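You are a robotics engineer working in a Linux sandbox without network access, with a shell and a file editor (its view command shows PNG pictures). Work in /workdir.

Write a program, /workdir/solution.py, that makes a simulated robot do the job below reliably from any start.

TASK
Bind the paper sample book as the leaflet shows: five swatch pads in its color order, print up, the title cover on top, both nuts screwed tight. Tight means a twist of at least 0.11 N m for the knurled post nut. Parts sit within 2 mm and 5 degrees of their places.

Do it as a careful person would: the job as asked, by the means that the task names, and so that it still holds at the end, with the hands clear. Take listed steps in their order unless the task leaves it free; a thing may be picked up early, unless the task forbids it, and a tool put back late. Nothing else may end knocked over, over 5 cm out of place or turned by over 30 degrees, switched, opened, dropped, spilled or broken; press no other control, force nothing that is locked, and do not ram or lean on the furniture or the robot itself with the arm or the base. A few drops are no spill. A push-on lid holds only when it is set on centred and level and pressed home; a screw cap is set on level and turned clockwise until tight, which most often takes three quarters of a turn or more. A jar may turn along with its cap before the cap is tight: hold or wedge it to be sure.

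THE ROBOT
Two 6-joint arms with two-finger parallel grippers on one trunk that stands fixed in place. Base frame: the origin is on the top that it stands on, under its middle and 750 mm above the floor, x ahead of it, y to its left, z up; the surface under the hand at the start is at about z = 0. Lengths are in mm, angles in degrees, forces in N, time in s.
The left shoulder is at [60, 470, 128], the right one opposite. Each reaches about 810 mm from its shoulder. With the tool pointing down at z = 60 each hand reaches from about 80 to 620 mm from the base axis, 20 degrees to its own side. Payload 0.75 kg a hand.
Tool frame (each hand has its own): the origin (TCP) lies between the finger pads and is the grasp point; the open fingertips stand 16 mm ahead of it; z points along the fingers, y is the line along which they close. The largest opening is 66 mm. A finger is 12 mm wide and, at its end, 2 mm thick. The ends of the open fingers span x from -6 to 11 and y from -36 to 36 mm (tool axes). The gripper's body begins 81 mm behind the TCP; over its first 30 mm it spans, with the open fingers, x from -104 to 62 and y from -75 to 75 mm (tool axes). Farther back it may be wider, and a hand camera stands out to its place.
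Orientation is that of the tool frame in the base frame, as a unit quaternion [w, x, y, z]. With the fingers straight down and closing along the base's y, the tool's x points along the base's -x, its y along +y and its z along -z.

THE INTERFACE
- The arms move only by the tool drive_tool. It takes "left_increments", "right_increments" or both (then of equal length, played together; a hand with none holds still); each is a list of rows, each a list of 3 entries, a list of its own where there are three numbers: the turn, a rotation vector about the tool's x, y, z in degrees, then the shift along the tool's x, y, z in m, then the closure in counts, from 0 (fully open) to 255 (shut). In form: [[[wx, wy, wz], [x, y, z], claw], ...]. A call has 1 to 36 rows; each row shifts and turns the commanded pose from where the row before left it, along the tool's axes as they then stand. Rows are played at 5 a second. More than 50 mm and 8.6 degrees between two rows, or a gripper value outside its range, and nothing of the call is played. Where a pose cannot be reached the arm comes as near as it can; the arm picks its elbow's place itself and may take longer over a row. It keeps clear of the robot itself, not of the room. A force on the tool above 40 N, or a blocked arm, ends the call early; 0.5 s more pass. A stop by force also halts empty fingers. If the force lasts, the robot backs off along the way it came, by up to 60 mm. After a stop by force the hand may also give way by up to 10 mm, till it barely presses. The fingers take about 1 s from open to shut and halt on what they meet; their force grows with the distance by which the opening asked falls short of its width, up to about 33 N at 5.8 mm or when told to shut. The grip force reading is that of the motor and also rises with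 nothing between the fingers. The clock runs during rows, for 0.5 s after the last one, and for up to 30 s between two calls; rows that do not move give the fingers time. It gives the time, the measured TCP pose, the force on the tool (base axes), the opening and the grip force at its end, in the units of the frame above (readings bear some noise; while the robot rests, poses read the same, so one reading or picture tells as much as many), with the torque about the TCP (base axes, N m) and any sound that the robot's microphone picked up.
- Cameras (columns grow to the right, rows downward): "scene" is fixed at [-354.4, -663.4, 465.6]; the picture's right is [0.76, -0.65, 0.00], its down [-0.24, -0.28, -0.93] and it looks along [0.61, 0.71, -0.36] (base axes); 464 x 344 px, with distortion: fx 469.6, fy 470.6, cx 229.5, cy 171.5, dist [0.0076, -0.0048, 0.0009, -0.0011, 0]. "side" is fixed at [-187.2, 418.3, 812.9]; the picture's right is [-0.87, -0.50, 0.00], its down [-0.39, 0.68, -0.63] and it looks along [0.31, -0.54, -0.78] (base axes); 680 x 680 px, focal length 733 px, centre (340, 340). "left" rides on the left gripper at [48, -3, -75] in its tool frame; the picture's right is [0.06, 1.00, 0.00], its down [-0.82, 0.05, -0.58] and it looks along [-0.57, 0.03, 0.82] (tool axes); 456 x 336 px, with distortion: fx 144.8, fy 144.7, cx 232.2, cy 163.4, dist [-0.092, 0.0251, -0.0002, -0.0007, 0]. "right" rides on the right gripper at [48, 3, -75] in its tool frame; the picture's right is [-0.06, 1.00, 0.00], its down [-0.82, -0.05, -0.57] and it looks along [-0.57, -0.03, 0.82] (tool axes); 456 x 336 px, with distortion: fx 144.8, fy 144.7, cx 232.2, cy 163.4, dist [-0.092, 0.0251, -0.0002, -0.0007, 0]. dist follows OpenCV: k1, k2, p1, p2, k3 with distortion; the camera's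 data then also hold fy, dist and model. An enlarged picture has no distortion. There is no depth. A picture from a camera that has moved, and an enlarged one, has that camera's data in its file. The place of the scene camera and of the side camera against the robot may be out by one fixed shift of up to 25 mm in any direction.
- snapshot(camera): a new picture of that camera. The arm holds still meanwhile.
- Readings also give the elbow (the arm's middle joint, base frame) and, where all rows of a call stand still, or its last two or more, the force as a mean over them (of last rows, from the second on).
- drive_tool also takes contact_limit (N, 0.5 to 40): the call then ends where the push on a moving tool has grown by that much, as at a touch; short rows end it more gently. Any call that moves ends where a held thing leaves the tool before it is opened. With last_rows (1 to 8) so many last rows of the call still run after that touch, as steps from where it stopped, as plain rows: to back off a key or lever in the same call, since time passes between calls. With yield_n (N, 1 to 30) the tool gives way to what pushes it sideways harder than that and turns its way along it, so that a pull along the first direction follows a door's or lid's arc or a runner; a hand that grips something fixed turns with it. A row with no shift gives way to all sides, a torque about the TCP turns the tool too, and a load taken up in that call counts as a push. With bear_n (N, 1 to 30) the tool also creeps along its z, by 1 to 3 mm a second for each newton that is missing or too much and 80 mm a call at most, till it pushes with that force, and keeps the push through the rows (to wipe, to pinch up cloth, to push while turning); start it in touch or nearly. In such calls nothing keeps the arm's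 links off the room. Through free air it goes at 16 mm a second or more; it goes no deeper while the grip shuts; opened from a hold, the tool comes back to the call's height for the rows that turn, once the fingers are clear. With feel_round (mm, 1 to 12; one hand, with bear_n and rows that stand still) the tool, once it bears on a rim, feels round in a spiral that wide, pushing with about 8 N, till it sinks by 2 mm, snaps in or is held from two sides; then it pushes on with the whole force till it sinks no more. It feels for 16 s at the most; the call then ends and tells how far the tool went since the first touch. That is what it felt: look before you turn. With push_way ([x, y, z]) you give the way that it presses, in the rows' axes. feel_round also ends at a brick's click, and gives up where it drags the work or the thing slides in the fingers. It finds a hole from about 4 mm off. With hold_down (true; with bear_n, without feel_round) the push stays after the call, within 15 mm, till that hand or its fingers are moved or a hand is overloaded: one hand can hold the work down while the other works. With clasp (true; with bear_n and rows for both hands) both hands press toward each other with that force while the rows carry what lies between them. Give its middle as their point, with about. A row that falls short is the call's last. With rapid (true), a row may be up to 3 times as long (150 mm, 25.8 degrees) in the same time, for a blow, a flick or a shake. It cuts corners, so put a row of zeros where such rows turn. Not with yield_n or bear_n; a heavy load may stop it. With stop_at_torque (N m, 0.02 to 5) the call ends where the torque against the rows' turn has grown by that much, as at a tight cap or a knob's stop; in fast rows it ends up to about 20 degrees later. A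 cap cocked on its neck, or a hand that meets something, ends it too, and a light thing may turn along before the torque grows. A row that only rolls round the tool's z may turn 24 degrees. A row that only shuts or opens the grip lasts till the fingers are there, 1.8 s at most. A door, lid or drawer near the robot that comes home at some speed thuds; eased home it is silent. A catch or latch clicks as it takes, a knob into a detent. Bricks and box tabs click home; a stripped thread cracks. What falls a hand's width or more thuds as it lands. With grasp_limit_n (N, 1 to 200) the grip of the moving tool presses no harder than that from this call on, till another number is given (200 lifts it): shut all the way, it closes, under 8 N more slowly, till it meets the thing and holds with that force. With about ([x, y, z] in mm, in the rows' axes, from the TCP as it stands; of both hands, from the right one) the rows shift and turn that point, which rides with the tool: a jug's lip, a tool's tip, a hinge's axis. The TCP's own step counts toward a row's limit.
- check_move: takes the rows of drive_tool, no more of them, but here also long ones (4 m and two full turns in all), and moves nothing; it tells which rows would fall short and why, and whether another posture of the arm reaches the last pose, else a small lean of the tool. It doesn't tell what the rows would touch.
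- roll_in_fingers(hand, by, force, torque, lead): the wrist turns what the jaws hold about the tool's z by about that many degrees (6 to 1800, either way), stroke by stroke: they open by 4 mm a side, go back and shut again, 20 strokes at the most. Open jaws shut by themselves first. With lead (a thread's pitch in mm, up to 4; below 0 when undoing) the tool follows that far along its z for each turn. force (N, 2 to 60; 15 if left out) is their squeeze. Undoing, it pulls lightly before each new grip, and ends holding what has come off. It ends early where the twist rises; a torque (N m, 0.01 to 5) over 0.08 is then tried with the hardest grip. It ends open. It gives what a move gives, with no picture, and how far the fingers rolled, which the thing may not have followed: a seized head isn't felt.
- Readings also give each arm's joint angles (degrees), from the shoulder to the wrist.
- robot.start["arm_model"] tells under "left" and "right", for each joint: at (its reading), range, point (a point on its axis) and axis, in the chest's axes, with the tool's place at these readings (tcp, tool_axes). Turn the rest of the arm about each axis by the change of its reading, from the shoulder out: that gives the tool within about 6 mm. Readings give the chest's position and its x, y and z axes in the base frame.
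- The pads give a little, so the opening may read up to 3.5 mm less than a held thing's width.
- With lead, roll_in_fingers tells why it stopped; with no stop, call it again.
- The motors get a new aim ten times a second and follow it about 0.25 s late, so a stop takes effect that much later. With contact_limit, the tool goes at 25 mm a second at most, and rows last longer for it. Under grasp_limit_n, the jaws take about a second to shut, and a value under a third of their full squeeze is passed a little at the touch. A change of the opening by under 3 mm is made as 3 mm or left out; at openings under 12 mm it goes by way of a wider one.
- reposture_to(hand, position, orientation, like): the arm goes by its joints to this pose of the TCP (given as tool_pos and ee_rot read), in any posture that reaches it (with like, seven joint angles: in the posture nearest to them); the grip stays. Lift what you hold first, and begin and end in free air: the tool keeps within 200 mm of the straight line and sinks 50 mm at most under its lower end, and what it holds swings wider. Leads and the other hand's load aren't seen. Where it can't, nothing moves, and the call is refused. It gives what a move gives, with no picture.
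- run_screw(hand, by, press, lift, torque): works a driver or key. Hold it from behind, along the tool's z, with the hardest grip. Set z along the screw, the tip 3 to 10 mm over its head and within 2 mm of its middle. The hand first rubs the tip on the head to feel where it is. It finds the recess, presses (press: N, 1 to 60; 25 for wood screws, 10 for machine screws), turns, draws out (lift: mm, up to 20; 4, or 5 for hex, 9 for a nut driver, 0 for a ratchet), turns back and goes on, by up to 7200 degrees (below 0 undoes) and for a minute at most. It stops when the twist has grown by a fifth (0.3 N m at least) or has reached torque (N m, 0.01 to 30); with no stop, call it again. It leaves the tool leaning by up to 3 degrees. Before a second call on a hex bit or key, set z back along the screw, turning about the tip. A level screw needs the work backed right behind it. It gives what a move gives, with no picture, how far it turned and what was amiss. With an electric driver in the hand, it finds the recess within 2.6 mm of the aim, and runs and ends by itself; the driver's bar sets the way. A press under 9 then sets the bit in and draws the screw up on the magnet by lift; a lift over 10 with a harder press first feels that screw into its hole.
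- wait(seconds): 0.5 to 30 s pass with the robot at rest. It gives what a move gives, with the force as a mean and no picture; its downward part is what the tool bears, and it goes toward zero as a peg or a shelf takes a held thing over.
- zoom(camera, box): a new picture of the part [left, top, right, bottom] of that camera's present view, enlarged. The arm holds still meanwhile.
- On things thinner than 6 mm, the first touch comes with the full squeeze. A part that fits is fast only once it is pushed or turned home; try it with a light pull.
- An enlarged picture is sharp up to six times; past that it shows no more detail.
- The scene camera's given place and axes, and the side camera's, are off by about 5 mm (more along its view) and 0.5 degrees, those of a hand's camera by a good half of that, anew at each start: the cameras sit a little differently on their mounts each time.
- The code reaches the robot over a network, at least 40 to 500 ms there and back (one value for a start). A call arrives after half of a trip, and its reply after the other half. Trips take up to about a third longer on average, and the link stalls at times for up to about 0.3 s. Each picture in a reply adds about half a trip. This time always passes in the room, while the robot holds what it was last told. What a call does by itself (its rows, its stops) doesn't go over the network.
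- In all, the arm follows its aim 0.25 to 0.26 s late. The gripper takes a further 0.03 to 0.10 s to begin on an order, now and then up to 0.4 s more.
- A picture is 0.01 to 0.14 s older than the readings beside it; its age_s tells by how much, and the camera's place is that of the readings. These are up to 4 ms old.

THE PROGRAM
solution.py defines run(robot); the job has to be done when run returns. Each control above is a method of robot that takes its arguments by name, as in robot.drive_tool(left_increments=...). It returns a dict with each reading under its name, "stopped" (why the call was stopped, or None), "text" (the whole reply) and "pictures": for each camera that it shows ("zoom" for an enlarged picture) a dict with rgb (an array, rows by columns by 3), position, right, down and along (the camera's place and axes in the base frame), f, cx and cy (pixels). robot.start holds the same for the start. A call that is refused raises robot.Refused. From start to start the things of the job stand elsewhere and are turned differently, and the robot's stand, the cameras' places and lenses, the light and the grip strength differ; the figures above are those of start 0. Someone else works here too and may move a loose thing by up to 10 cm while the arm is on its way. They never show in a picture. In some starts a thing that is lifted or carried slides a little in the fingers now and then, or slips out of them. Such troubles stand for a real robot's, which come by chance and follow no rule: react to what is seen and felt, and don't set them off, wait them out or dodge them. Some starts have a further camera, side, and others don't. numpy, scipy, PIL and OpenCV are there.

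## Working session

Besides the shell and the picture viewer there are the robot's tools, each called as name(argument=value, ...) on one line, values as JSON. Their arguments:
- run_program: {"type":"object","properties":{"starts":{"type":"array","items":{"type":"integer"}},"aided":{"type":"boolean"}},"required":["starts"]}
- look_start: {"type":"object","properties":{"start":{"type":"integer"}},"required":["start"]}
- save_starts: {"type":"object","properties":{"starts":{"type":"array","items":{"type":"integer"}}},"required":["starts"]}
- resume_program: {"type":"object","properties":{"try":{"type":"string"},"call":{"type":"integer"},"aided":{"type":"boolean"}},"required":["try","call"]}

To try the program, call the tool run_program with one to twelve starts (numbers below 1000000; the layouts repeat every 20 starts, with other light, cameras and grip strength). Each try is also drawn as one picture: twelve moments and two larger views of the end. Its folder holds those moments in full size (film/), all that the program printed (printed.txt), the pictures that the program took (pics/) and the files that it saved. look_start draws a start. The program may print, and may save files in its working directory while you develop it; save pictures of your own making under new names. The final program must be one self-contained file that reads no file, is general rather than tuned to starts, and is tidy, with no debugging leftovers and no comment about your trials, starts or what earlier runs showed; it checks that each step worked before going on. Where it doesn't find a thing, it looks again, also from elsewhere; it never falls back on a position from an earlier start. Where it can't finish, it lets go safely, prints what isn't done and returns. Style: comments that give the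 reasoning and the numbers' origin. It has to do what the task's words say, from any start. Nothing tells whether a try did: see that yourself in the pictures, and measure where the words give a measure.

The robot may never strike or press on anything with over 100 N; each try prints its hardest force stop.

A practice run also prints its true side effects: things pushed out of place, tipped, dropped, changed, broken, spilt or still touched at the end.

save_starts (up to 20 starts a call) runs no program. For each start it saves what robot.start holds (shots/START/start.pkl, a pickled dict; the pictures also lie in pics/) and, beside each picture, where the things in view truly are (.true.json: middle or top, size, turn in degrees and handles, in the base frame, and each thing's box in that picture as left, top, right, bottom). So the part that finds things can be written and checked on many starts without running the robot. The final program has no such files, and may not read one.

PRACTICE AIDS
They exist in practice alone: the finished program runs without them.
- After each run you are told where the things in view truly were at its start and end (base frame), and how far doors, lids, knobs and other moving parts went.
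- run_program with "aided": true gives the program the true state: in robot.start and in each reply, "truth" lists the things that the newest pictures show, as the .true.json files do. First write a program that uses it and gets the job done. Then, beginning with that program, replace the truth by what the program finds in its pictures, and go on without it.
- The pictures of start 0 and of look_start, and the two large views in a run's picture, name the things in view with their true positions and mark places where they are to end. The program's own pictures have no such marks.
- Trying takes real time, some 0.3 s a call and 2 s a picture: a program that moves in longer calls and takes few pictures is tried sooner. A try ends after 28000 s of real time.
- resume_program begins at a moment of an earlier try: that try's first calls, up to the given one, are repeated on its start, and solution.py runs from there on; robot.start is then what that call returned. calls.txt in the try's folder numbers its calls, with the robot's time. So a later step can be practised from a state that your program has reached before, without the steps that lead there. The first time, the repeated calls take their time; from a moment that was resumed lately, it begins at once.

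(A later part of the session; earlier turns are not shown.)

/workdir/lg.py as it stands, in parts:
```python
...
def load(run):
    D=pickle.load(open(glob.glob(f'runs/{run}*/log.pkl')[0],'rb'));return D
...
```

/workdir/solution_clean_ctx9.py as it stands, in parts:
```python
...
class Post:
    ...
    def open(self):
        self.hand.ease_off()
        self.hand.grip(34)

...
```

```bash
cd /workdir && ls runs/047_start716 runs/047_start716/pics | head -20; ls runs/047_start716/pics | grep png | tail -50; tail -130 runs/047_start716/calls.txt | cut -c1-200
```

```text
runs/047_start716:
calls.txt
film
film.png
pics
printed.txt
solution.py

runs/047_start716/pics:
000_left.json
000_left.png
000_right.json
000_right.png
000_scene.json
000_scene.png
000_side.json
000_side.png
005_zoom.json
005_zoom.png
006_zoom.json
374_zoom.png
381_zoom.png
385_zoom.png
386_zoom.png
390_zoom.png
396_zoom.png
397_zoom.png
398_zoom.png
402_zoom.png
406_zoom.png
407_zoom.png
408_zoom.png
414_zoom.png
415_zoom.png
422_zoom.png
429_zoom.png
436_zoom.png
455_zoom.png
461_zoom.png
483_zoom.png
497_zoom.png
515_zoom.png
529_zoom.png
541_zoom.png
558_zoom.png
571_zoom.png
584_zoom.png
599_zoom.png
613_zoom.png
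628_zoom.png
642_zoom.png
649_zoom.png
679_zoom.png
680_zoom.png
681_zoom.png
686_zoom.png
691_zoom.png
692_zoom.png
699_zoom.png
700_zoom.png
707_zoom.png
711_zoom.png
712_zoom.png
713_zoom.png
717_zoom.png
718_zoom.png
724_zoom.png
725_zoom.png
734_zoom.png
738_zoom.png
553 1001.3 s drive_tool
554 1006.5 s drive_tool
555 1007.7 s wait
556 1007.8 s zoom
557 1009.5 s drive_tool
558 1010.9 s drive_tool
559 1013.4 s drive_tool
560 1015.8 s drive_tool
561 1018.2 s drive_tool
562 1020.6 s drive_tool
563 1021.6 s drive_tool
564 1022.4 s drive_tool
565 1024.0 s drive_tool
566 1035.8 s drive_tool
567 1036.6 s drive_tool
568 1038.8 s drive_tool
569 1044.0 s drive_tool
570 1045.1 s wait
571 1045.2 s zoom
572 1047.0 s drive_tool
573 1048.4 s drive_tool
574 1050.9 s drive_tool
575 1053.3 s drive_tool
576 1054.3 s drive_tool
577 1055.1 s drive_tool
578 1056.5 s drive_tool
579 1068.7 s drive_tool
580 1069.5 s drive_tool
581 1070.9 s drive_tool
582 1076.2 s drive_tool
583 1077.3 s wait
584 1077.4 s zoom
585 1079.4 s drive_tool
586 1085.1 s drive_tool
587 1085.9 s drive_tool
588 1087.9 s drive_tool
589 1090.5 s drive_tool
590 1091.6 s wait
591 1091.7 s zoom
592 1093.4 s drive_tool
593 1094.8 s drive_tool
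594 1097.2 s drive_tool
595 1099.7 s drive_tool
596 1102.3 s drive_tool
597 1104.7 s drive_tool
598 1107.2 s drive_tool
599 1108.4 s drive_tool
600 1109.2 s drive_tool
601 1110.8 s drive_tool
602 1111.6 s drive_tool
603 1112.4 s drive_tool
604 1113.2 s drive_tool
605 1113.9 s drive_tool
606 1114.7 s drive_tool
607 1115.5 s drive_tool
608 1116.3 s drive_tool
609 1117.1 s drive_tool
610 1117.9 s drive_tool
611 1118.7 s drive_tool
612 1119.5 s drive_tool
613 1120.3 s drive_tool
614 1121.7 s drive_tool
615 1123.5 s drive_tool
616 1125.5 s drive_tool
617 1128.5 s drive_tool
618 1131.1 s drive_tool
619 1132.2 s wait
620 1132.3 s zoom
621 1132.7 s zoom
622 1133.1 s zoom
623 1135.0 s drive_tool
624 1139.7 s drive_tool
625 1141.1 s drive_tool
626 1142.2 s wait
627 1142.2 s zoom
628 1144.0 s drive_tool
629 1145.8 s drive_tool
630 1147.2 s drive_tool
631 1148.3 s wait
632 1148.4 s zoom
633 1148.5 s zoom
634 1149.0 s check_move
635 1150.6 s drive_tool
636 1155.7 s drive_tool
637 1156.4 s drive_tool
638 1157.2 s drive_tool
639 1158.3 s wait
640 1158.4 s zoom
641 1158.6 s zoom
642 1159.1 s check_move
643 1159.2 s check_move
644 1159.2 s check_move
645 1159.3 s check_move
646 1160.8 s drive_tool
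647 1161.8 s wait
648 1161.9 s zoom
649 1164.9 s drive_tool
650 1166.0 s wait
651 1166.1 s zoom
652 1166.3 s zoom
653 1166.8 s zoom
654 1168.3 s drive_tool
655 1170.1 s drive_tool
656 1171.2 s wait
657 1171.3 s zoom
658 1171.5 s zoom
659 1172.0 s check_move
660 1172.8 s drive_tool
661 1176.8 s drive_tool
662 1178.2 s drive_tool
663 1179.3 s wait
664 1179.4 s zoom
665 1179.6 s zoom
666 1180.1 s check_move
667 1180.2 s check_move
668 1180.3 s check_move
669 1180.4 s check_move
670 1181.2 s drive_tool
671 1182.8 s drive_tool
672 1183.6 s drive_tool
673 1184.7 s wait
674 1184.8 s zoom
675 1185.7 s drive_tool
676 1187.5 s drive_tool
677 1188.6 s wait
678 1188.7 s zoom
679 1190.9 s drive_tool
680 1192.8 s drive_tool
681 1194.8 s drive_tool
682 1198.6 s drive_tool
```

```bash
cd /workdir && cat src/b_arm.py
```

```text
class Trouble(Exception):
    """A step did not work; the caller may try it another way."""


# ---------------------------------------------------------------- one arm

class Arm:
    """Moves one arm. All poses here are as its motors read them.

    Each joint trails its command by a friction band, and breaks loose in jumps of 0.2 to 0.6 degrees
    (1 to 3 mm at the tool). So the command is set ahead of the goal by the lag that the joint showed
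    last, and exact places are reached with a short run-up, on which the joints slide instead of jump.
    """

    JOINTS = [0, 1, 3, 4, 5, 6]                             # the third of the seven readings is no joint
    BAND = np.array([0.16, 1.15, 0.4, 0.12, 0.22, 0.2])     # half the friction band, measured (degrees)
    SAG = np.array([0, -1.3, -0.3, 0, 0, 0])                # the band's middle, from the arm's weight
    RUN_UP = np.array([0.8, 3.4, 1.8, 1.3, -1.6, 1.5])      # wider than the bands; signs as in a descent
    EASE = [1, 1, 0.65, 0.35, 0.12, 0, 0, 0]                # a run-up, row by row
    SHOULDER = np.arange(6) == 1
    STIFFNESS = 3300.0                                      # the shoulder's, in N mm for a degree
    OPENING = 66.0

    def __init__(self, robot, hand):
        self.robot, self.hand = robot, hand
        model = robot.start["arm_model"][hand]
        chest = np.array(robot.start["chest position"])
        self.zero = np.array(model["at"])[self.JOINTS]
        self.limits = np.array(model["range"])[self.JOINTS]
        self.points = np.array(model["point"])[self.JOINTS] + chest
        self.axes = unit(np.array(model["axis"])[self.JOINTS])
        self.tool = pose(np.array(model["tcp"]) + chest,
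                         Rotation.from_matrix(np.array(model["tool_axes"]).T).as_matrix())
        self.shoulder = self.points[1]
        self.side = np.sign(self.shoulder[1])
        self.claw = 0
        self.bend = np.zeros(6)             # by so much the joints truly stand off their readings
        self.read(robot.start)
        self.aim = self.q.copy()            # the joints' command, as far as it is known
        self.middle = np.zeros(6)           # command minus reading in the middle of the friction band
        self.run_in = False                 # whether a run-up has shown the band's lower edge at this place

    def read(self, reply):
        w, x, y, z = reply[self.hand + "_ee_rot"]
        self.as_read = pose(reply[self.hand + "_tool_pos"], Rotation.from_quat([x, y, z, w]).as_matrix())
        # The joint readings have only 0.1 degrees (0.9 mm at the tool), the tool's place is finer.
        self.q = self.solve(self.as_read, np.array(reply[self.hand + "_joint angles"])[self.JOINTS], bent=False)
        self.width = reply[self.hand + "_gripper_width"]
        self.force = np.array(reply[self.hand + "_wrist_force"])
        self.reply, self.rested = reply, False

    @property
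    def at(self):
        return self.forward(self.q)

    def chain(self, q, bent=True):
        """The tool's pose at these joint angles, and how it changes for a degree of each joint."""
        T, axes, points = np.eye(4), [], []
        turns = Rotation.from_rotvec(self.axes * (q - self.zero)[:, None], degrees=True).as_matrix()
        for axis, point, R in zip(self.axes, self.points, turns):
            axes.append(T[:3, :3] @ axis)
            points.append(apply(T, point))
            T = T @ pose(point - R @ point, R)
        T = T @ self.tool
        if bent:
            T[:3, :3] = pose(turn=self.bend @ axes)[:3, :3] @ T[:3, :3]
        return T, np.vstack([np.radians(np.cross(axes, T[:3, 3] - points)).T, np.transpose(axes)])

    def forward(self, q, bent=True):
        return self.chain(q, bent)[0]

    def solve(self, T, q, bent=True):
        q = np.array(q, float)
        for _ in range(60):
            now, J = self.chain(q, bent)
            miss = difference(T, now)
            if np.abs(miss).max() < 1e-3:
                break
            step = np.linalg.solve(J.T @ J + 1e-4 * np.eye(6), J.T @ miss)
            q += step / max(1, np.abs(step).max() / 20)
        return q

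    def joints_for(self, T):
        """Joint angles for a pose, elbow up, or None if it is out of reach.

        The margins leave room for the friction bands, and keep the elbow off its stretched place."""
        toward = T[:3, 3] - self.shoulder
        swing = -self.side * np.degrees(np.arctan2(toward[1], toward[0]))
        q = np.array([swing, 15, 80, 0, 80, 0])
        q[5] = (turn_of(inverse(self.forward(q)) @ T)[2]) * np.sign(self.axes[5] @ self.tool[:3, 2])
        q = self.solve(T, q)
        q[5] = (q[5] + 180) % 360 - 180
        margin = np.array([4, 4, 14, 4, 4, 4])
        inside = np.all((q > self.limits[:, 0] + margin) & (q < self.limits[:, 1] - margin))
        return q if inside and np.abs(difference(T, self.forward(q))).max() < 0.1 else None

    def reaches(self, *poses):
        return all(self.joints_for(T) is not None for T in poses)

    def row(self, start, end):
        step = inverse(self.forward(start, bent=False)) @ self.forward(end, bent=False)
        return [turn_of(step).tolist(), (step[:3, 3] / 1000).tolist(), int(self.claw)]

    def rows(self, path):
        """The rows that take the command through these joint angles, each with the angles at its end."""
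        last = self.aim
        for q in path:
            way = difference(self.forward(q), self.forward(last))
            turn = max(np.linalg.norm(way[3:]), abs(q[5] - last[5]))
            count = 1 + int(max(np.linalg.norm(way[:3]) / 46, turn / 8))    # a row's limits
            for end in np.linspace(last, q, count + 1)[1:]:
                yield self.row(last, end), end
                last = end

    def clears(self, T):
        """Whether the tool can come down to a pose without meeting the robot's own stand."""
        above, there = self.joints_for(raised(T, 90)), self.joints_for(raised(T, -8))
        if above is None or there is None:
            return False
        path = [*np.linspace(self.q, above, 4), there]
        rows = [self.row(start, end) for start, end in zip(path, path[1:])]
        return "fall short" not in self.robot.check_move(**{self.hand + "_increments": rows})["text"]

    def play(self, path, **options):
        """Sends a list of joint commands. Returns why the call was stopped, or None."""
        steps = list(self.rows(path))
        for first in range(0, len(steps), 36):
            rows, ends = zip(*steps[first:first + 36])
            self.read(self.robot.drive_tool(**{self.hand + "_increments": list(rows)}, **options))
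            self.aim = ends[-1]
            if self.reply["stopped"]:
                self.lose_aim()
                return self.reply["stopped"]
        return None

    def play_through(self, path):
        stopped = self.play(path)
        if stopped:
            raise Trouble("the %s arm was stopped: %s" % (self.hand, stopped))

    def lose_aim(self):
        """After a move that the robot ended or made by itself the command is near the reading."""
        self.aim, self.middle, self.run_in = self.q.copy(), self.SAG.copy(), False

    def line(self, goal, step):
        """Joint angles along the straight way from here to a pose, starting and ending gently."""
        end = self.joints_for(goal)
        if end is None:
            raise Trouble("the %s arm cannot reach %s" % (self.hand, np.round(goal[:3, 3])))
        way = difference(goal, self.at)
        turn = max(np.abs(end - self.q)[3:].max(), np.linalg.norm(way[3:]))
        count = int(np.ceil(max(np.linalg.norm(way[:3]) / step, turn / 6.5))) + 2
        speed = np.minimum(np.minimum(np.arange(count) + 1, count - np.arange(count)), 2)
        path = []
        for part in np.cumsum(speed) / speed.sum():
            between = self.q + part * (end - self.q)
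            T = self.forward(between)
            T[:3, 3] = goal[:3, 3] - (1 - part) * way[:3]
            path.append(self.solve(T, between))
        return path

    def move(self, goal, step=35):
        """Drives straight to a pose in free air, each joint's command ahead by its lag; learns the lags anew."""
        commands, start, last = [], self.q.copy(), self.q
        way = np.clip((self.aim - self.q - self.middle) / self.BAND, -1, 1)
        for q in self.line(goal, step):
            way = np.clip(way + (q - last) / 0.1, -1, 1)
            commands.append(q + self.middle + way * self.BAND)
            last = q
        self.play_through(commands + commands[-1:])
        sliding = (np.abs(way) == 1) & ((self.q - start) * way > 0.5)
        self.middle[sliding] = (self.aim - self.q - way * self.BAND)[sliding]
        self.run_in = False

    def run_up(self, goal, joints, gain):
        """Backs the chosen joints off and slides them to their goal; learns from what they miss it by.

        All commands end in the middle of their bands, where the next rows' scatter moves the joints least."""
        side = joints * np.sign(self.RUN_UP) * self.BAND
        rest = np.where(joints, goal, self.q) + self.middle
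        self.play_through([rest + side - joints * self.RUN_UP * part for part in self.EASE] + [rest])
        self.middle += gain * joints * (goal - self.q)

    def hover(self, goal, height, points, tolerance):
        """Comes to rest so far over a pose that the shoulder joint alone can bring the tool down to it.

        points (tool frame) are to arrive within the tolerance, sideways. The wrist joints make up for what
        the big joints miss, as their levers are short. Each run-up scatters by about 0.4 mm, so it is
        repeated till one is good. Returns the shoulder's angle at the pose."""
        q = self.solve(goal, self.q)
        above = q + self.SHOULDER * height / self.chain(q)[1][2, 1]

        def misses(wrist=(0, 0, 0)):
            there = self.forward(np.where(self.SHOULDER, q, self.q + np.r_[0, 0, 0, wrist]))
            return (apply(there, points) - apply(goal, points))[:, :2]

        def too_high():
            return np.min(apply(self.at, points)[:, 2] - apply(goal, points)[:, 2]) - height

        if np.abs(difference(self.forward(above), self.at)).max() > 6:
            self.move(raised(self.forward(above), 10))
        for attempt in range(24):
            gain = max(1 / (1 + attempt), 0.3)
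            nudge = least_squares(lambda x: np.r_[misses(x).ravel(), 0.1 * x], np.zeros(3)).x
            if not (self.run_in and -1.5 < too_high() < 2.5 and np.abs(nudge).max() < 0.9):
                self.run_up(above, np.ones(6, bool), gain)
                self.run_in = True
            elif np.linalg.norm(misses(), axis=1).max() > tolerance * (1 + attempt / 24):
                need = np.abs(nudge) / [1, 1, 3]        # the last joint's lever is the shortest
                self.run_up(self.q + np.r_[0, 0, 0, nudge], np.r_[0, 0, 0, need] > 0.4 * need.max(), gain)
            else:
                break
        self.note('hover', attempt, np.linalg.norm(misses(), axis=1).max(), too_high())  #DEV
        return q[1]

    def turn_shoulder(self, angle, rows=1):
        end = np.where(self.SHOULDER, angle + self.middle + np.sign(angle - self.q[1]) * self.BAND, self.aim)
        self.play_through([*np.linspace(self.aim, end, rows + 1)[1:], end])

    def sink(self, angle, further=0.0):
        """Lowers the tool by the shoulder joint alone, in one row, to that angle and so many mm further."""
        self.turn_shoulder(angle - further / self.chain(self.q)[1][2, 1])

    def shake_toward(self, goal, width=1.0):
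        """Leans toward a near pose that something may block, while the wrist circles and comes to rest.

        The arm's spring is 0.75 N for each mm that the goal lies beyond the block; the circles are 2 mm wide."""
        q = self.solve(goal, self.q)
        rest = q + self.middle + np.sign(q - self.q) * self.BAND * [0, 1, 1, 0, 0, 0]
        phase = np.radians(72 * np.arange(12))[:, None]
        circles = np.c_[np.zeros((12, 3)), 0.9 * np.cos(phase), 0.9 * np.sin(phase), 1.2 * np.sin(0.7 * phase)]
        self.play_through(rest + width * circles * np.clip(np.linspace(2, 0, 12), 0, 1)[:, None])

    def touch_down(self, goal):
        """Lowers the tool toward a pose that may be 10 mm out, till it meets something; then eases off.

        A folded arm is stiff (4 N/mm), so the force tells; a stretched one is soft, and stays behind its command."""
        forces = []
        for height in range(12, -15, -3):
            q = self.solve(raised(goal, height), self.q)
            self.play_through([q + self.middle + np.sign(q - self.q) * self.BAND] * 2)
            forces.append(self.force[2])
            P('    touch', height, self.at[2, 3] - goal[2, 3], self.force)  #DEV
            if height < 9 and (self.at[2, 3] - goal[2, 3] > height + 4.5 or forces[-1] > np.median(forces) + 5):
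                break
        self.ease_off()

    def ease_off(self):
        """Takes the arm's push off a thing, but does not turn it back."""
        self.play_through([np.r_[(self.q + self.middle)[:5], self.aim[5]]])

    def roll(self, by, press=None, **options):
        """Turns the last joint, clockwise from above, and bears down with so many N meanwhile.

        Returns why the call was stopped, or None."""
        start, joint = self.aim.copy(), (np.arange(6) == 5) * np.sign(self.axes[5] @ self.tool[:3, 2])
        if press is not None:
            lever = -np.degrees(self.chain(self.q)[1][2, 1])
            start[1] = self.q[1] + self.middle[1] + self.BAND[1] + press * lever / self.STIFFNESS
        count = max(int(np.ceil(abs(by) / (8 if press is None else 5))), 1)     # a stop comes two rows late
        return self.play(np.linspace(start, start + by * joint, 1 + count)[1:], **options)

    def level(self, thing):
        """Corrects the bend of the wrist by a thing (tool frame) that is known to lie level."""
        for _ in range(2):
            T, J = self.chain(self.q)
            turn = np.degrees(np.cross((T @ thing)[:3, 2], (0, 0, 1)))
            self.bend[3:5] += np.linalg.lstsq(J[3:5, 3:5], turn[:2], rcond=0.1)[0]

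    def grip(self, width, force=None):
        """Sets the opening, or shuts (width 0) with that force."""
        self.claw = round(255 * (1 - width / self.OPENING))
        self.play([self.aim] * 3, **({"grasp_limit_n": force} if force else {}))

    def note(self, *a):  #DEV
        if hasattr(self.robot, 'calls'): self.robot.note(*a)  #DEV
```

```bash
cd /workdir && cat src/d_hand.py src/e_book.py
```

```text
# ---------------------------------------------------------------- a hand with its camera

class Hand(Arm):
    """Things are measured in the tool frame and at close range, where the arm's own errors drop out."""

    NEAR = (70, 0, 396, 240)        # the part of the picture that shows a whole pad, in the fingers or under them
    CLEAR = 115.0                   # the TCP's height: posts 65, fingertips 16, sag and a pivoted load 34
    PARKED = (270, 270, 230, 90)    # x, y to its own side, z, yaw: out of the other arm's way, looking inward
    PAD_FORCE = 25                  # holds a pad against the 5 N pushes that bring it down the posts
    HARDEST = 200
    ASKEW = 9                       # a part that leans more is not flat, and not far down the posts either

    def __init__(self, robot, hand):
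        super().__init__(robot, hand)
        picture = robot.start["pictures"][hand]
        axes = Rotation.from_matrix(np.transpose([picture["right"], picture["down"], picture["along"]]))
        self.mount = inverse(self.as_read) @ pose(picture["position"], axes.as_matrix())
        self.mount_known = self.bend_known = False
        self.lens, self.gains = picture, (1, 1, 1)
        self.taken_at = None        # the joint angles at which its load was picked up

    def look(self, box=NEAR, tag=None):
        """An enlarged picture, with the fingers masked out."""
        if not self.rested:
            self.read(self.robot.wait(seconds=0.5))
            self.rested = True
        self.note(tag, self.q.copy(), self.bend.copy(), self.mount.copy(), self.width)  #DEV
        picture = self.robot.zoom(camera=self.hand, box=list(box))["pictures"]["zoom"]
        if not self.mount_known:
            # The camera sits some 3 mm off its given place; its own fingers show by how much.
            fit = Fit(View(picture, self.mount), fingers(self.width), np.eye(4), [4, 4, 4, 0.01, 0.01, 0.01])
            if fit.count > 130:     # of some 200 points on their edges
                self.mount, self.mount_known = inverse(fit.T) @ self.mount, True
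        view = View(picture, self.at @ self.mount, self.gains)
        margin = 1.5 if self.mount_known else 6
        for finger in fingers(self.width - 2 * margin):
            view.hide(apply(self.at, finger.corners + [margin, 0, margin]))
        return view

    def look_closely(self, point, tag=None):
        """The sharpest enlargement (six times) round a point."""
        lens, seen = self.lens, apply(inverse(self.at @ self.mount), point)
        slope = seen[:2] / seen[2]
        slope *= 1 + np.polyval([0.025, -0.092, 0], slope @ slope)      # the lens's k2 and k1
        size = np.array(lens["rgb"].shape[1::-1])
        corner = np.clip(lens["f"] * slope + [lens["cx"], lens["cy"]] - size / 12, 0, size * 5 / 6)
        return self.look(np.round(np.r_[corner, corner + size / 6]).astype(int).tolist(), tag)

    def levelled(self, T):
        """Takes a measured thing to lie level, which shows the wrist's bend; gives the thing's pose anew."""
        thing = inverse(self.at) @ T
        if lean(T) < (3.5 if self.bend_known else 12):      # from one posture to another it changes by 2 degrees
            self.level(thing)
            self.bend_known = True
        return self.at @ thing

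    def station(self, x, y, z, yaw, tilt=0):
        """A pose that is given for the left hand, and mirrored for the right one."""
        return pointing_down((x, y * self.side, z), yaw * self.side, tilt)

    def distance_to(self, place):
        return np.linalg.norm((place - self.shoulder)[:2])

    def gets_to(self, T):
        return self.reaches(T, raised(T, self.CLEAR - T[2, 3]))

    def within_reach(self, T):
        """A pose for looking, drawn toward the shoulder if need be: a far thing's first sighting is rough."""
        inward = unit((self.shoulder - T[:3, 3]) * [1, 1, 0])
        return next(filter(self.gets_to, (pose(inward * way) @ T for way in range(0, 61, 10))), T)

    def travel(self, goal):
        """Goes to a pose; further sideways only at a height where the fingers and their load clear the posts."""
        here = self.at
        way = difference(goal, here)
        if np.linalg.norm(way[:2]) > 12 or np.linalg.norm(way[3:]) > 10:
            self.rise()
            if goal[2, 3] < self.CLEAR - 12:
                self.move(self.within_reach(raised(goal, self.CLEAR - goal[2, 3])))
        self.move(goal, step=35 if self.at[2, 3] > 150 or np.linalg.norm(way[:2]) > 12 else 15)

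    def rise(self, height=CLEAR):
        way = self.CLEAR - self.at[2, 3]
        if way > 12 and not self.reaches(raised(self.at, way)):
            # A stretched arm rises by its shoulder alone: drawing in at this height would sweep the posts.
            self.turn_shoulder(self.q[1] + way / self.chain(self.q)[1][2, 1], rows=8)
        way = height - self.at[2, 3]
        if way > 12:
            self.move(self.within_reach(raised(self.at, way)), step=15)

    def park(self):
        goal = self.station(*self.PARKED)
        if np.abs(difference(goal, self.at)).max() > 15:
            self.travel(goal)

    def shut_on(self, name, width, force):
        """Shuts the fingers on a thing of that width; the pads give, so the opening reads up to 3.5 mm less."""
        self.grip(0, force)
        self.taken_at = self.q.copy()
        P('  grip', self.width, self.reply[self.hand + '_grip_force'])  #DEV
        if not max(width - 5, 1) < self.width < width + 4:
            raise Trouble("the fingers missed the " + name)

    def release(self):
        self.taken_at = None
        if self.claw == 255:
            self.grip(min(self.width + 20, self.OPENING))

    def let_go(self):
        """Puts a load back where it came from, and rises with open fingers."""
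        if self.taken_at is not None and np.abs(self.q - self.taken_at).max() > 0.5:
            self.grip(0)        # if the load has slipped out, the fingers now shut
            try:
                if self.width > 1:
                    self.rise(self.CLEAR + 30)      # it may hang askew
                    self.set_down(self.forward(self.taken_at))
            except Trouble as trouble:
                print("While putting a thing back:", trouble)
        self.release()
        if abs(self.at[2, 1]) > 0.3:        # one finger lies under the thing
            self.move(self.within_reach(backed(self.at, 40)), step=15)
        self.rise()
        if self.claw:
            self.grip(self.OPENING)

    def set_down(self, goal):
        self.travel(raised(goal, 14))
        self.touch_down(goal)
        self.release()

    def holding(self, part, guess):
        """The pose of a part in the fingers (tool frame); it may have slid or pivoted since the guess."""
        if self.width > part.size[1] - 5:
            view = self.look(tag='held')
            for slid in ((0, 0), (8, 0), (-8, 0), (0, 12), (0, -12), (0, 25), (0, -25)):
                start = self.at @ pose((slid[0], 0, 0)) @ guess @ pose(turn=(0, slid[1], 0))
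                fit = Fit(view, part.body, start, [5, 2, 4, 2, 6, 2])
                fit = Fit(view, part.body + part.holes, fit.T, [3] * 6, Fit.NARROW)
                # The cover's holes can be lighter than itself; then only their contrast shows.
                holes_fit = share_on_edges(view, part.holes, fit.T) > 0.4 or contrast_of_holes(view, fit.T) > 0.3
                P('      try', fit.share, share_on_edges(view, part.holes, fit.T), contrast_of_holes(view, fit.T))  #DEV
                if fit.share > 0.7 and holes_fit:
                    P('    held', fit.share, difference(inverse(self.at) @ fit.T, guess), self.width)  #DEV
                    return inverse(self.at) @ fit.T
        raise Trouble("the %s is not in the fingers" % part.name)

    def holding_nut(self, guess):
        """The same for an upright nut."""
        if self.width > 2 * NUT_RADIUS - 5:
            nut = track_nut(self.look_closely(apply(self.at, guess[:3, 3]), 'heldnut'), self.at @ guess)
            if nut is not None:
                P('    heldnut', (inverse(self.at) @ nut)[:3, 3], lean(nut), self.width)  #DEV
                return inverse(self.at) @ nut
        raise Trouble("the nut is not in the fingers")

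    def first_reached(self, poses):
        return next(filter(self.gets_to, poses), poses[0])

    def locate(self, part, T, grasps, steepest=40):
        """Finds a part near pose T, from 52 mm before one of these grasps (poses in the frame of its face).

        Returns the pose of the face in view, and whether that is the printed one."""
        for _ in range(6):
            righting = max(lean(T) - steepest, 0) * unit(np.cross(T[:3, 2], (0, 0, 1)) + 1e-9)
            facing = pose(T[:3, 3], righting) @ pose(turn=T[:3, :3])
            self.travel(self.within_reach(backed(self.first_reached(facing @ grasps), 52)))
            view = self.look(tag='part')
            found, plain = find_part(view, part, facing)
            if found is None:
                break
            if plain:
                found = Fit(view, part.body + part.holes, found, [3] * 6, (4, 2.5, 2.5)).T
            printed = shows_print(view, part, found)
            found = self.levelled(found)
            change, T = difference(found, T), found
            P('  part', change, plain, printed, lean(T))  #DEV
            if plain and np.linalg.norm(change[:3]) < 16 and np.linalg.norm(change[3:]) < 12:
                return T, printed
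        raise Trouble("the %s is not where it was seen" % part.name)

    def pick(self, part, T, grasp):
        """Finds a part that lies flat near pose T, and grips it. Returns its pose in the fingers."""
        # In the last joint's gap of 18 degrees the fingers have to turn the part a little.
        grasps = [pose(turn=(0, 0, turn)) @ grasp for turn in (0, 10, -10)]
        for _ in range(3):
            T, printed = self.locate(part, T, grasps)
            if not printed or lean(T) > self.ASKEW:
                break
            angle = self.hover(self.first_reached(T @ grasps), 14, HOLES * [1, 0, 0], 1.5)
            fit = Fit(self.look(tag='still'), part.body, T, [4, 4, 4, 2, 2, 3])     # someone may have moved it
            P('  still', fit.share, difference(fit.T, T))  #DEV
            if fit.share > 0.65 and np.linalg.norm(difference(fit.T, T)[:2]) < 5:
                self.sink(angle, T[2, 3] - fit.T[2, 3])
                self.shut_on(part.name, part.size[1], self.PAD_FORCE)
                return inverse(grasp)
        raise Trouble("the %s does not lie as it did" % part.name)

    def seize(self, part, T, grasps, width):
        """Grips a part in any pose, coming along the tool's axis. Returns its pose in the fingers."""
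        goal = self.first_reached(T @ grasps)
        self.travel(backed(goal, 36))
        fit = best_fit(self.look(tag='seize'), part.body, T, [9, 9, 9, 4, 4, 4])      # the arm's errors change with its posture
        P('  seize', fit.share, difference(fit.T, T))  #DEV
        if fit.share < 0.6:
            raise Trouble("the %s does not lie as it did" % part.name)
        goal = fit.T @ inverse(T) @ goal
        self.grip(min(width + 14, self.OPENING))
        for way in (18, 9, 0):
            self.move(backed(goal, way), step=10)
            P('    in', apply(inverse(goal), self.at[:3, 3]), self.force)  #DEV
        held = inverse(self.at) @ fit.T
        self.shut_on(part.name, width, self.PAD_FORCE)
        return held

    def drag(self, T, way):
        """Draws a part that lies at pose T so far aside, with both fingertips pressed on its middle line."""
        from_tips = pose((-4.7, 0, -FINGERTIP))
        tool = self.first_reached([pointing_down(T[:3, 3], heading(T) + turn) @ from_tips for turn in (90, -90)])
        self.travel(raised(tool, 14))
        self.touch_down(tool)
        pressed = raised(self.at, -7)
        self.move(pressed)
        self.move(pose(way) @ pressed, step=6)
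        P('  dragged', difference(self.at, pressed), self.force)  #DEV
        self.rise()


# ---------------------------------------------------------------- the book

class Book:
    """The back cover and what lies on it. Its frame is the back cover's, like that of a part."""

    SLACK = [5, 5, 3, 2, 2, 3]      # so far it may seem to move from one look to the next

    def __init__(self):
        self.parts, self.sighting, self.is_lost = [], None, False
        self.measured = {}      # for each hand: the pose as that hand finds it, and the hand's bend there
        self.measured_by = None

    @property
    def height(self):
        return sum(part.thickness for part in self.parts)

    def find(self, view, bare=NEST, guess=None):
        """The book's pose in a picture, or None; bare: the outlines to go by while nothing lies on it."""
        if not self.parts:
            return find_back_cover(view, bare)
        top = self.parts[-1]
        fits = find_slabs(view, top.colour, top.body, level(BACK_TOP + self.height))
        if guess is not None:
            fits.append(best_fit(view, top.body, guess @ level(self.height), self.SLACK))
        best = max(fits, key=lambda fit: fit.quality, default=None)
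        P('    find', [(round(fit.share, 2), round(fit.quality)) for fit in fits])  #DEV
        if best is None or best.share < 0.45:
            return None
        T = best.T @ level(-self.height)
        return max((T, T @ HALF_TURN), key=lambda T: T[:3, 0] @ self.sighting[:3, 0])

    def expect(self, view, *hints):
        """The same in a picture that ought to show it."""
        T = self.find(view, *hints)
        if T is None:
            self.is_lost = True
            raise Trouble("the book is not where it was seen")
        return T

    def start_from(self, sighting):
        self.sighting, self.measured, self.measured_by, self.is_lost = flat(sighting, BACK_TOP), {}, None, False

    def as_seen_by(self, hand):
        return self.measured[hand][0] if hand in self.measured else self.sighting

    def pose_for(self, hand):
        """The same, for work at the book: the hand takes up the bend that it has there."""
        if hand in self.measured:
            hand.bend = self.measured[hand][1].copy()
        return self.as_seen_by(hand)

    def grasp(self, hand):
        """The tool's pose in a part's frame: across its middle, the camera toward the arm's own side.

        The fingertips reach 8 mm down: to the underside of a pad, and 3 mm short of the board for the
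        thin cover. The fingers' middle is 2.5 mm off the TCP."""
        toward_arm = self.sighting[:3, 0] @ (hand.shoulder - self.sighting[:3, 3]) > 0
        return pose((0, 0, FINGERTIP - 8), (0, 0, 0 if toward_arm else 180)) @ pose((-2.5, 0, 0), (180, 0, 0))

    def grasps(self, hand, along=0):
        """The same either way round, and so far along the part."""
        return [pose((along, 0, 0), (0, 0, turn)) @ self.grasp(hand) for turn in (0, 180)]

    def is_under(self, T):
        return np.all(np.abs(apply(inverse(self.sighting), T[:3, 3])[:2]) < np.add(COVER[:2], 15))

    def room(self, hand, tool):
        """How far the open fingers stay from the stack and its posts at that tool pose, their last 10 mm aside."""
        edges = [np.linspace(finger.corners[0], corner, 15)[3:]
                 for finger in fingers(hand.OPENING) for corner in finger.corners[2:]]
        points = apply(inverse(self.as_seen_by(hand)) @ tool, np.vstack(edges))
        boxes = [(hole, (6, 6, POST_HEIGHT)) for hole in HOLES] + [(0, (COVER[0] / 2, COVER[1] / 2, self.height))]
        return min((np.abs(points - middle) - half).max(axis=1).min() for middle, half in boxes)

    def has_on_posts(self, hand, part, T):
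        """Whether a part at that pose is threaded; the play in its holes lets it hang by 12 degrees."""
        mouths = apply(inverse(self.as_seen_by(hand)) @ T, HOLES - [0, 0, part.thickness])
        return lean(T) < 13.5 and np.abs(mouths - HOLES)[:, :2].max() < 6 and mouths[:, 2].max() < POST_HEIGHT - 3

    def has_slid_with(self, hand, T):
        """Whether the posts stand out of a part that lies off its place: then the whole book has moved."""
        depth = self.as_seen_by(hand)[2, 3] + POST_HEIGHT + 2 - T[2, 3]
        return (self.is_under(T) and lean(T) < hand.ASKEW and depth > 4
                and all(search_tip(hand, T @ pose(hole + [0, 0, depth]))[1] > 0.45 for hole in HOLES))

    def look_at(self, hand, extra=0):
        """Brings the empty hand to where it will hold the next part over the posts, and looks down."""
        for extra in (extra,) if hand in self.measured else (35, extra):
            hand.travel(hand.within_reach(self.pose_for(hand) @ level(POST_HEIGHT + 17 + extra) @ self.grasp(hand)))
            view = hand.look(tag='stack')
            if hand not in self.measured:
                T = hand.levelled(self.expect(view))
                self.measured[hand] = T, hand.bend.copy()
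                self.sighting = flat(T, BACK_TOP)       # only from so near do the posts tell which way round it lies
        return view

    def post_ends(self, hand, view):
        """The book's frame raised to the posts' tips, as its top shows it."""
        # A single pad is hard to tell from the back cover's rim round it, but it leaves the nest in view.
        outlines, height = (self.parts[-1].body, self.height) if len(self.parts) > 1 else (NEST, 0)
        fit = best_fit(view, outlines, self.pose_for(hand) @ level(height), self.SLACK)
        P('  top', fit.share)  #DEV
        if fit.share < 0.5:
            raise Trouble("the top of the book does not look as it should")
        return hand.levelled(fit.T) @ pose((0, 0, POST_HEIGHT - height))

    def measure(self, hand, view):
        """Finds the book's pose anew: height and lean from its top, place and heading from the posts' tips."""
        ends = self.post_ends(hand, view)
        tips = np.array([hole + find_tip(hand, ends @ pose(hole)) for hole in HOLES])
        # The tips are 96 mm apart; that tells how far along their lines of sight they lie.
        camera = apply(inverse(ends), view.camera[:3, 3])
        tips = camera + (tips - camera) * 96 / np.linalg.norm(tips[0] - tips[1])
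        x, y, _ = tips[0] - tips[1]
        change = pose(tips.mean(axis=0), (0, 0, np.degrees(np.arctan2(y, x)))) @ pose(-HOLES.mean(axis=0))
        P('  book', difference(change, np.eye(4)), hand.bend[3:5])  #DEV
        if np.abs(difference(change, np.eye(4))).max() < 3:     # else a gleam was taken for a tip
            ends = ends @ change
        self.measured[hand], self.measured_by = (ends @ pose((0, 0, -POST_HEIGHT)), hand.bend.copy()), hand

    def tip_through_hole(self, hand, part, held, T):
        """How far the near post truly is from where pose T has it; the load bends the wrist by 0.7 mm or so."""
        hole = max(HOLES, key=lambda hole: apply(held, hole)[0])
        view = hand.look_closely(apply(hand.at @ held, hole), 'through')
        for depth in (0, part.thickness):       # only what shows through both ends of the hole counts
            view.hide_all_but(apply(hand.at @ held, circle(HOLE_RADIUS - 0.35, hole - [0, 0, depth])))
        tip = T @ pose(hole + [0, 0, POST_HEIGHT])
        shift, score = search(view, POST_END, tip, 16)
        off = tip[:3, :3] @ view.on_plane(view.project(tip[:3, 3]) + shift, tip)
        P('  through', score, off)  #DEV
        return off if score > 0.1 else np.zeros(3)

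    def thread(self, hand, part, held):
        """Sets a held part on both posts. Returns its pose in the fingers."""
        hand.rise()
        T, mouths = self.pose_for(hand), HOLES - [0, 0, part.thickness]
        on_tips = pose((0, 0, POST_HEIGHT + part.thickness))
        hand.travel(raised(T @ on_tips @ inverse(held), 25))
        for _ in range(3):
            held = hand.holding(part, held)
            # The chamfer takes a hole that is up to 1.4 mm off.
            hand.hover(T @ on_tips @ inverse(held), 4, apply(held, mouths), 1.0)
            held = hand.holding(part, held)
            T = pose(self.tip_through_hole(hand, part, held, T)) @ T
            angle = hand.hover(T @ on_tips @ inverse(held), 4, apply(held, mouths), 0.45)
            hand.sink(angle, 6)
            held = hand.holding(part, held)
            depths = POST_HEIGHT - apply(inverse(T) @ hand.at @ held, mouths)[:, 2]
            P('  sunk', depths, difference(inverse(T) @ hand.at @ held, on_tips))  #DEV
            if depths.min() > 2.0:
                self.measured[hand] = T, hand.bend.copy()
                return held
            hand.move(raised(hand.at, 20))
            if abs(held[0, 2]) > 0.15:          # the posts have pivoted it in the fingers; it needs a new grip
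                break
        raise Trouble("the holes of the %s missed the posts" % part.name)

    def lower(self, hand, part, held):
        """Brings a threaded part down and lets go.

        The holes' rims can catch where the thread ends, and a hard push then wedges the part; so it goes
        in steps of 7 mm, which push with about 5 N, and is shaken on the way."""
        hand.taken_at = None        # from here on the posts keep it
        place, stalls, against = self.pose_for(hand) @ level(self.height + part.thickness), 0, np.zeros(3)
        while stalls < 5:
            goal = place @ inverse(held)
            gap = (hand.at - goal)[2, 3]
            if gap < 0.5 or (gap < 2 and stalls):
                break
            hand.shake_toward(pose(against) @ raised(goal, gap - 7), 1 + 0.4 * min(stalls, 3) * against.any())
            P('    step', gap, difference(hand.at, goal), hand.force)  #DEV
            if (hand.at - goal)[2, 3] < gap - 2:
                against = np.zeros(3)
                continue
            # A blocked arm also pushes outward, which keeps the rim on its ledge; the next step leans against that.
            stalls, against = stalls + 1, np.clip(against - (hand.at - goal)[:3, 3], -4, 4) * [1, 1, 0]
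            held = hand.holding(part, held)
            if abs(held[1, 2]) > 0.17:          # it has begun to roll out of the fingers
                break
        hand.release()

    def seat(self, hand, part):
        """Checks that a part lies flat on the one below; one that hangs on the posts is taken and lowered again."""
        place = level(self.height + part.thickness)
        for _ in range(5):
            view = self.look_at(hand)
            T = self.pose_for(hand)
            fits = [Fit(view, part.body, T @ raised(place, gap), [2, 2, 10, 4, 4, 1])
                    for gap in np.arange(0, POST_HEIGHT - self.height, 10)]
            fit = max(fits, key=lambda fit: fit.share)
            off = apply(inverse(T @ place) @ fit.T, HOLES) - HOLES
            P('  seat', fit.share, off.ravel(), difference(fit.T, T @ place)[3:])  #DEV
            # The first pad's edge blurs with the back cover's.
            if fit.share > 0.75 and np.all((off > -5) & (off < [5, 5, 2 if self.parts else 7])):
                self.parts.append(part)
                self.measured_by = None
                return self.measure(hand, view)
            T, _ = hand.locate(part, flat(fit.T, T[2, 3] + POST_HEIGHT), self.grasps(hand))
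            if not self.has_on_posts(hand, part, T):
                if not self.has_slid_with(hand, T):
                    raise Trouble("the %s is not on the posts" % part.name)
                self.slide(hand, part, T, self.height + part.thickness)
                continue
            hand.sink(hand.hover(T @ raised(self.grasp(hand), 2), 14, HOLES * [1, 0, 0], 1.5))
            held = inverse(hand.at) @ T
            hand.shut_on(part.name, part.size[1], hand.PAD_FORCE)
            hand.taken_at = None
            self.lower(hand, part, hand.holding(part, held))
        raise Trouble("the %s hangs on the posts" % part.name)

    def keep_in_nest(self, hand):
        """A mishap can push the book onto its nest's rim, where it would spin under the nuts; it is slid back."""
        top = self.parts[-1] if self.parts else Part("back cover", "navy", COVER)
        for _ in range(4):
            nest = self.pose_for(hand)
            T = self.expect(self.look_at(hand, 35), top.body, nest)
            off = apply(T, HOLES) - apply(nest, HOLES)
            P('  nest', off.ravel(), lean(T))  #DEV
            if np.abs(off[:, :2]).max() < 7:      # the board itself creeps by up to 5 mm
                return
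            self.slide(hand, top, T @ level(self.height), self.height)
        raise Trouble("the book does not go back into its nest")

    def slide(self, hand, top, T, height):
        """Grips the book low down and takes it to the nest; its top part is at pose T, and at that height in it."""
        goal, self.measured_by = self.as_seen_by(hand) @ level(height), None
        lift = min(16 - height, 0) if height else 5     # the fingertips stay off the board
        held = hand.seize(top, T, [raised(grasp, lift) for grasp in self.grasps(hand)], (PAD[1] + COVER[1]) / 2)
        hand.taken_at = None
        hand.move(raised(goal @ inverse(held), 4), step=8)
        for above, width in (0, 2.5), (-4, 2.5), (-4, 1):       # the nest leaves less play than the arm errs by
            hand.shake_toward(raised(goal @ inverse(held), above), width)
        hand.let_go()


def search_tip(hand, tip):
    """How far a post's tip lies from that pose, in its level plane; and how plain it is (0.6 to 0.8 as a rule)."""
    view = hand.look_closely(tip[:3, 3], 'post')
    shift, score = search(view, POST_END, tip, 50)
    P('    tip', score, shift)  #DEV
    return view.on_plane(view.project(tip[:3, 3]) + shift, tip), score


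def find_tip(hand, tip):
    off, score = search_tip(hand, tip)
    return off * (score > 0.35)
```

```bash
cd /workdir && cat > m1.py <<'E'
import sys,cv2,numpy as np
run=sys.argv[1]; names=sys.argv[2:]
ims=[]
for n in names:
    f=f'runs/{run}/pics/{n}_zoom.png' if n.isdigit() else f'runs/{run}/pics/{n}.png'
    im=cv2.imread(f); im=cv2.resize(im,(400,295)); cv2.putText(im,n,(4,16),0,0.6,(0,0,255),2); ims.append(im)
while len(ims)%4: ims.append(np.zeros_like(ims[0]))
cv2.imwrite('v/m1.jpg',np.vstack([np.hstack(ims[i:i+4]) for i in range(0,len(ims),4)]))
E
ls runs/047_start716/pics | grep png | tail -80 | head -34 | tr '\n' ' '; python3 m1.py 047_start716 679 686 691 692 699 700 707 711 717 718 724 725 734 738 000_side 000_scene
```

```text
241_zoom.png 246_zoom.png 252_zoom.png 258_zoom.png 265_zoom.png 270_zoom.png 271_zoom.png 283_zoom.png 291_zoom.png 292_zoom.png 293_zoom.png 300_zoom.png 305_zoom.png 310_zoom.png 311_zoom.png 312_zoom.png 318_zoom.png 323_zoom.png 329_zoom.png 338_zoom.png 339_zoom.png 342_zoom.png 349_zoom.png 350_zoom.png 351_zoom.png 357_zoom.png 362_zoom.png 363_zoom.png 364_zoom.png 369_zoom.png 374_zoom.png 381_zoom.png 385_zoom.png 386_zoom.png 
```

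View /workdir/v/m1.jpg

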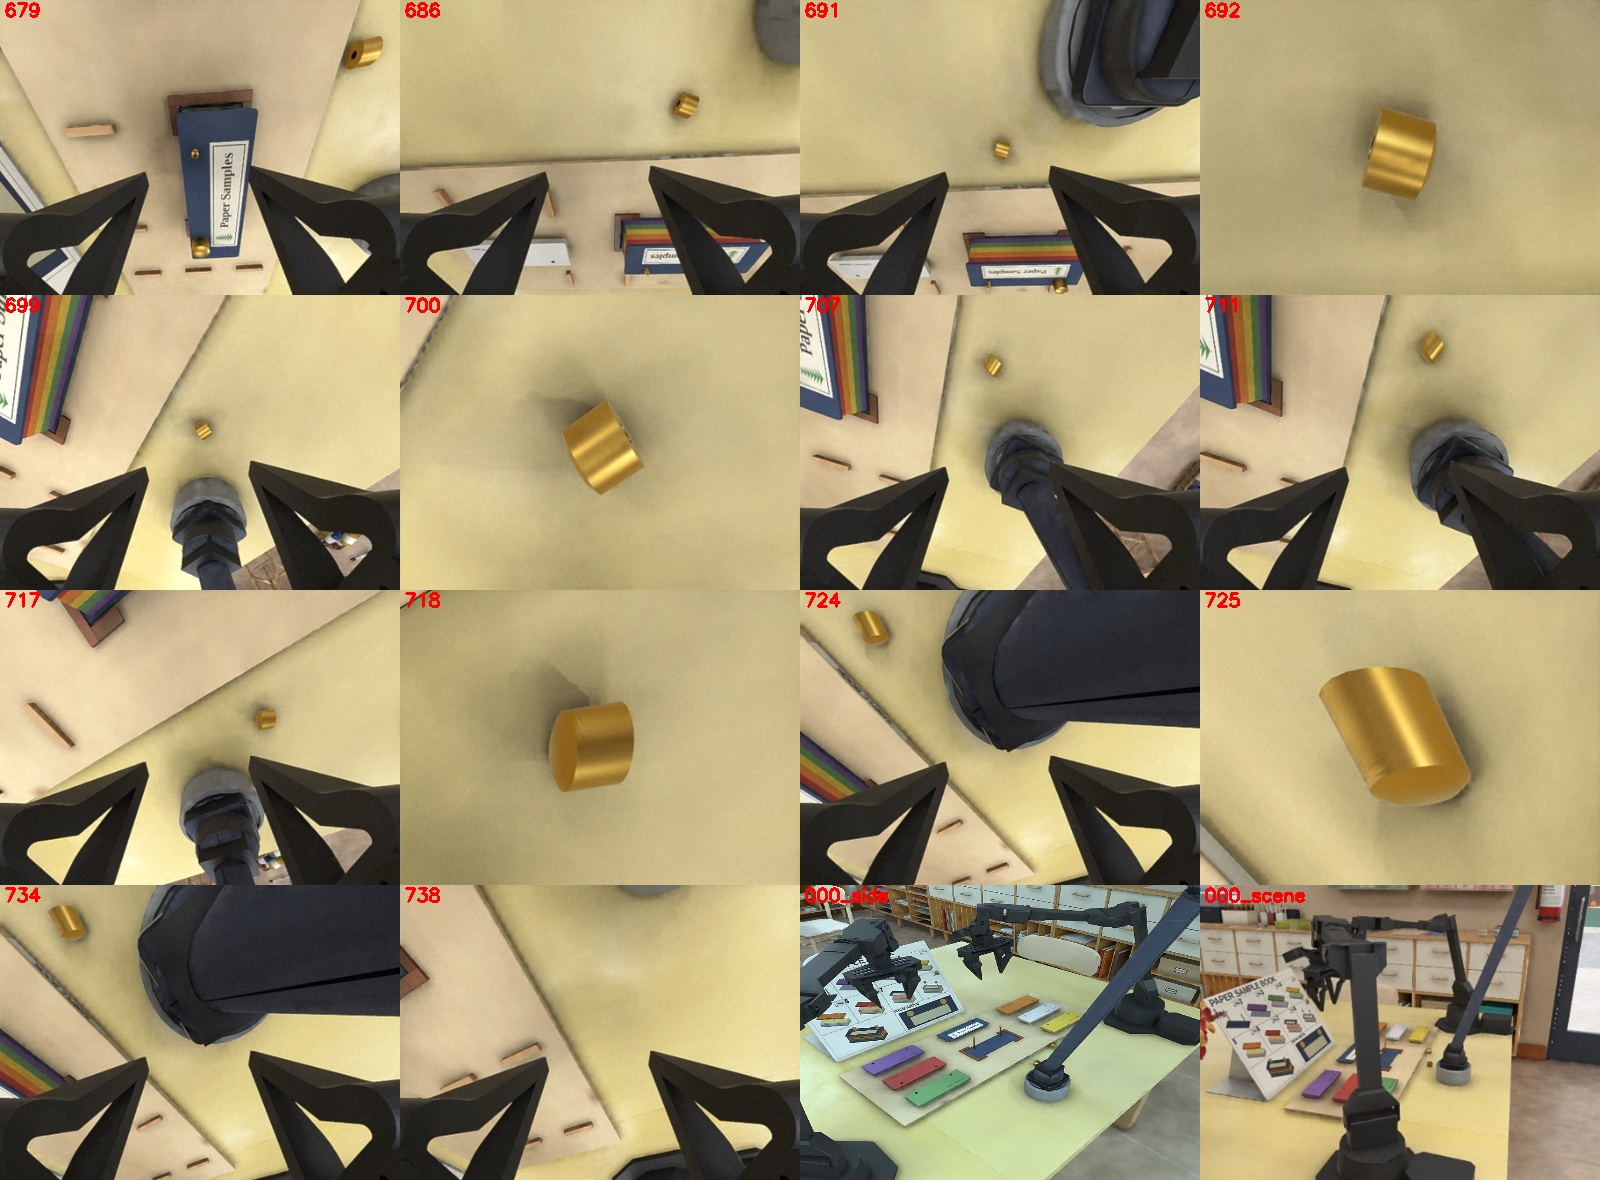

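```bash
cd /workdir && cat src/dev.py; cat all.sh; cat ed.py; cat tr.sh; ls; python3 - <<'E'
import json
for n in (679,686,691,699,707,711,717,724,734,738):
    d=json.load(open(f'runs/047_start716/pics/{n}_zoom.json'))
    print(n,{k:d[k] for k in ('position','right','along')})
E
```

```text
import pickle as _pickle
_calls=[]
class _Log:
    def __init__(s, robot):
        s._r = robot; s.start = robot.start; s.Refused = robot.Refused; s.calls = _calls
    def __getattr__(s, name):
        def call(**k):
            try:
                r = getattr(s._r, name)(**k)
            except s.Refused as e:
                s.calls.append((name, k, str(e))); raise
            s.calls.append((name, k, r)); return r
        return call
    def note(s, *a):
        s.calls.append(('note', a, None))
        if a[0]=='hover': P('    hover',*a[1:])
_run = run
def run(robot):
    log = _Log(robot)
    try:
        _run(log)
    finally:
        open('trace.txt','w').write('\n'.join(_out)+'\n')
        _pickle.dump(dict(start=robot.start, calls=log.calls), open('log.pkl', 'wb'))
np.set_printoptions(suppress=True,linewidth=200)
_out=[]
def P(*a): _out.append('%4d '%len(_calls)+' '.join(str(np.round(x,2) if isinstance(x,(np.ndarray,float,np.floating)) else x) for x in a))
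#!/bin/bash
/workdir/mk.sh src/e_book.py src/f_nut.py src/g_job.py
def sub(f,a,b,n=1):
    f='/workdir/src/'+f;s=open(f).read();assert s.count(a)>=1,(f,a);open(f,'w').write(s.replace(a,b) if n==0 else s.replace(a,b,n))
def cut(f,a,b,new):
    """replace from the start of a up to (not including) b"""
    f='/workdir/src/'+f;s=open(f).read();i=s.index(a);j=s.index(b,i+1) if b else len(s);open(f,'w').write(s[:i]+new+s[j:])
#!/bin/bash
# tr.sh RUN FROM TO [extra grep -v patterns]
awk -v a=$2 -v b=$3 '$1>=a && $1<=b' runs/$1/trace.txt | grep -v -E "${4:-NOTHING}" | cut -c1-170
__pycache__
all.sh
c1.py
dv.py
e1.py
e2.py
e3.py
e4.py
e5.py
e6.py
ed.py
err.pkl
explib.py
f1.py
f2.py
final.py
kin0.py
lg.py
m1.py
m2.pkl
m2.py
m3.npy
m3.py
m4.py
mk.sh
mkres.py
mont.py
pics
runs
shots
sol_full.py
solution.py
solution_clean_ctx9.py
src
src_046
src_ctx3
src_ctx5
src_ctx6
src_ctx7
src_ctx8
st.py
start0
summ.py
t1.py
t10.py
t11.py
t12.py
t13.py
t14.py
t15.py
t16.py
t17.py
t18.py
t19.py
t2.py
t20.py
t21.py
t22.py
t23.py
t24.py
t25.py
t26.py
t3.py
t30.py
t31.py
t32.py
t33.py
t34.py
t35.py
t36.py
t37.py
t38.py
t39.py
t4.py
t40.py
t41.py
t42.py
t43.py
t44.py
t45.py
t46.py
t47.py
t48.py
t49.py
t5.py
t50.py
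t51.py
t6.py
t7.py
t8.py
t9.py
tints.pkl
tr.sh
u1.py
u2.py
u3.py
u4.py
u5.py
u6.py
u7.py
u8.py
u9.py
v
vis0.py
679 {'position': [242.0, -122.3, 168.3], 'right': [-0.9995, -0.03, -0.0129], 'along': [-0.0067, 0.5727, -0.8197]}
686 {'position': [60.8, -148.2, 163.5], 'right': [-0.0428, 0.9989, 0.0193], 'along': [0.5945, 0.041, -0.803]}
691 {'position': [19.7, -77.4, 166.2], 'right': [-0.0421, 0.9986, 0.0313], 'along': [0.5935, 0.0502, -0.8033]}
699 {'position': [101.4, -97.4, 186.0], 'right': [-0.7319, -0.6805, -0.0366], 'along': [-0.3731, 0.445, -0.8141]}
707 {'position': [57.8, -57.0, 223.7], 'right': [-0.894, -0.4471, -0.0304], 'along': [-0.2407, 0.5361, -0.8091]}
711 {'position': [84.2, -34.2, 185.7], 'right': [-0.8782, -0.4771, -0.0355], 'along': [-0.2543, 0.5282, -0.8101]}
717 {'position': [127.3, -18.3, 171.4], 'right': [-0.3777, -0.9258, -0.0128], 'along': [-0.5135, 0.221, -0.8292]}
724 {'position': [5.1, 3.6, 165.2], 'right': [-0.882, 0.4712, -0.0001], 'along': [0.2818, 0.5275, -0.8015]}
734 {'position': [4.1, 5.4, 164.1], 'right': [-0.8782, 0.4784, -0.001], 'along': [0.2862, 0.5238, -0.8023]}
738 {'position': [58.7, 79.0, 153.3], 'right': [-0.9485, 0.3168, 0.0118], 'along': [0.1895, 0.5963, -0.78]}
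```

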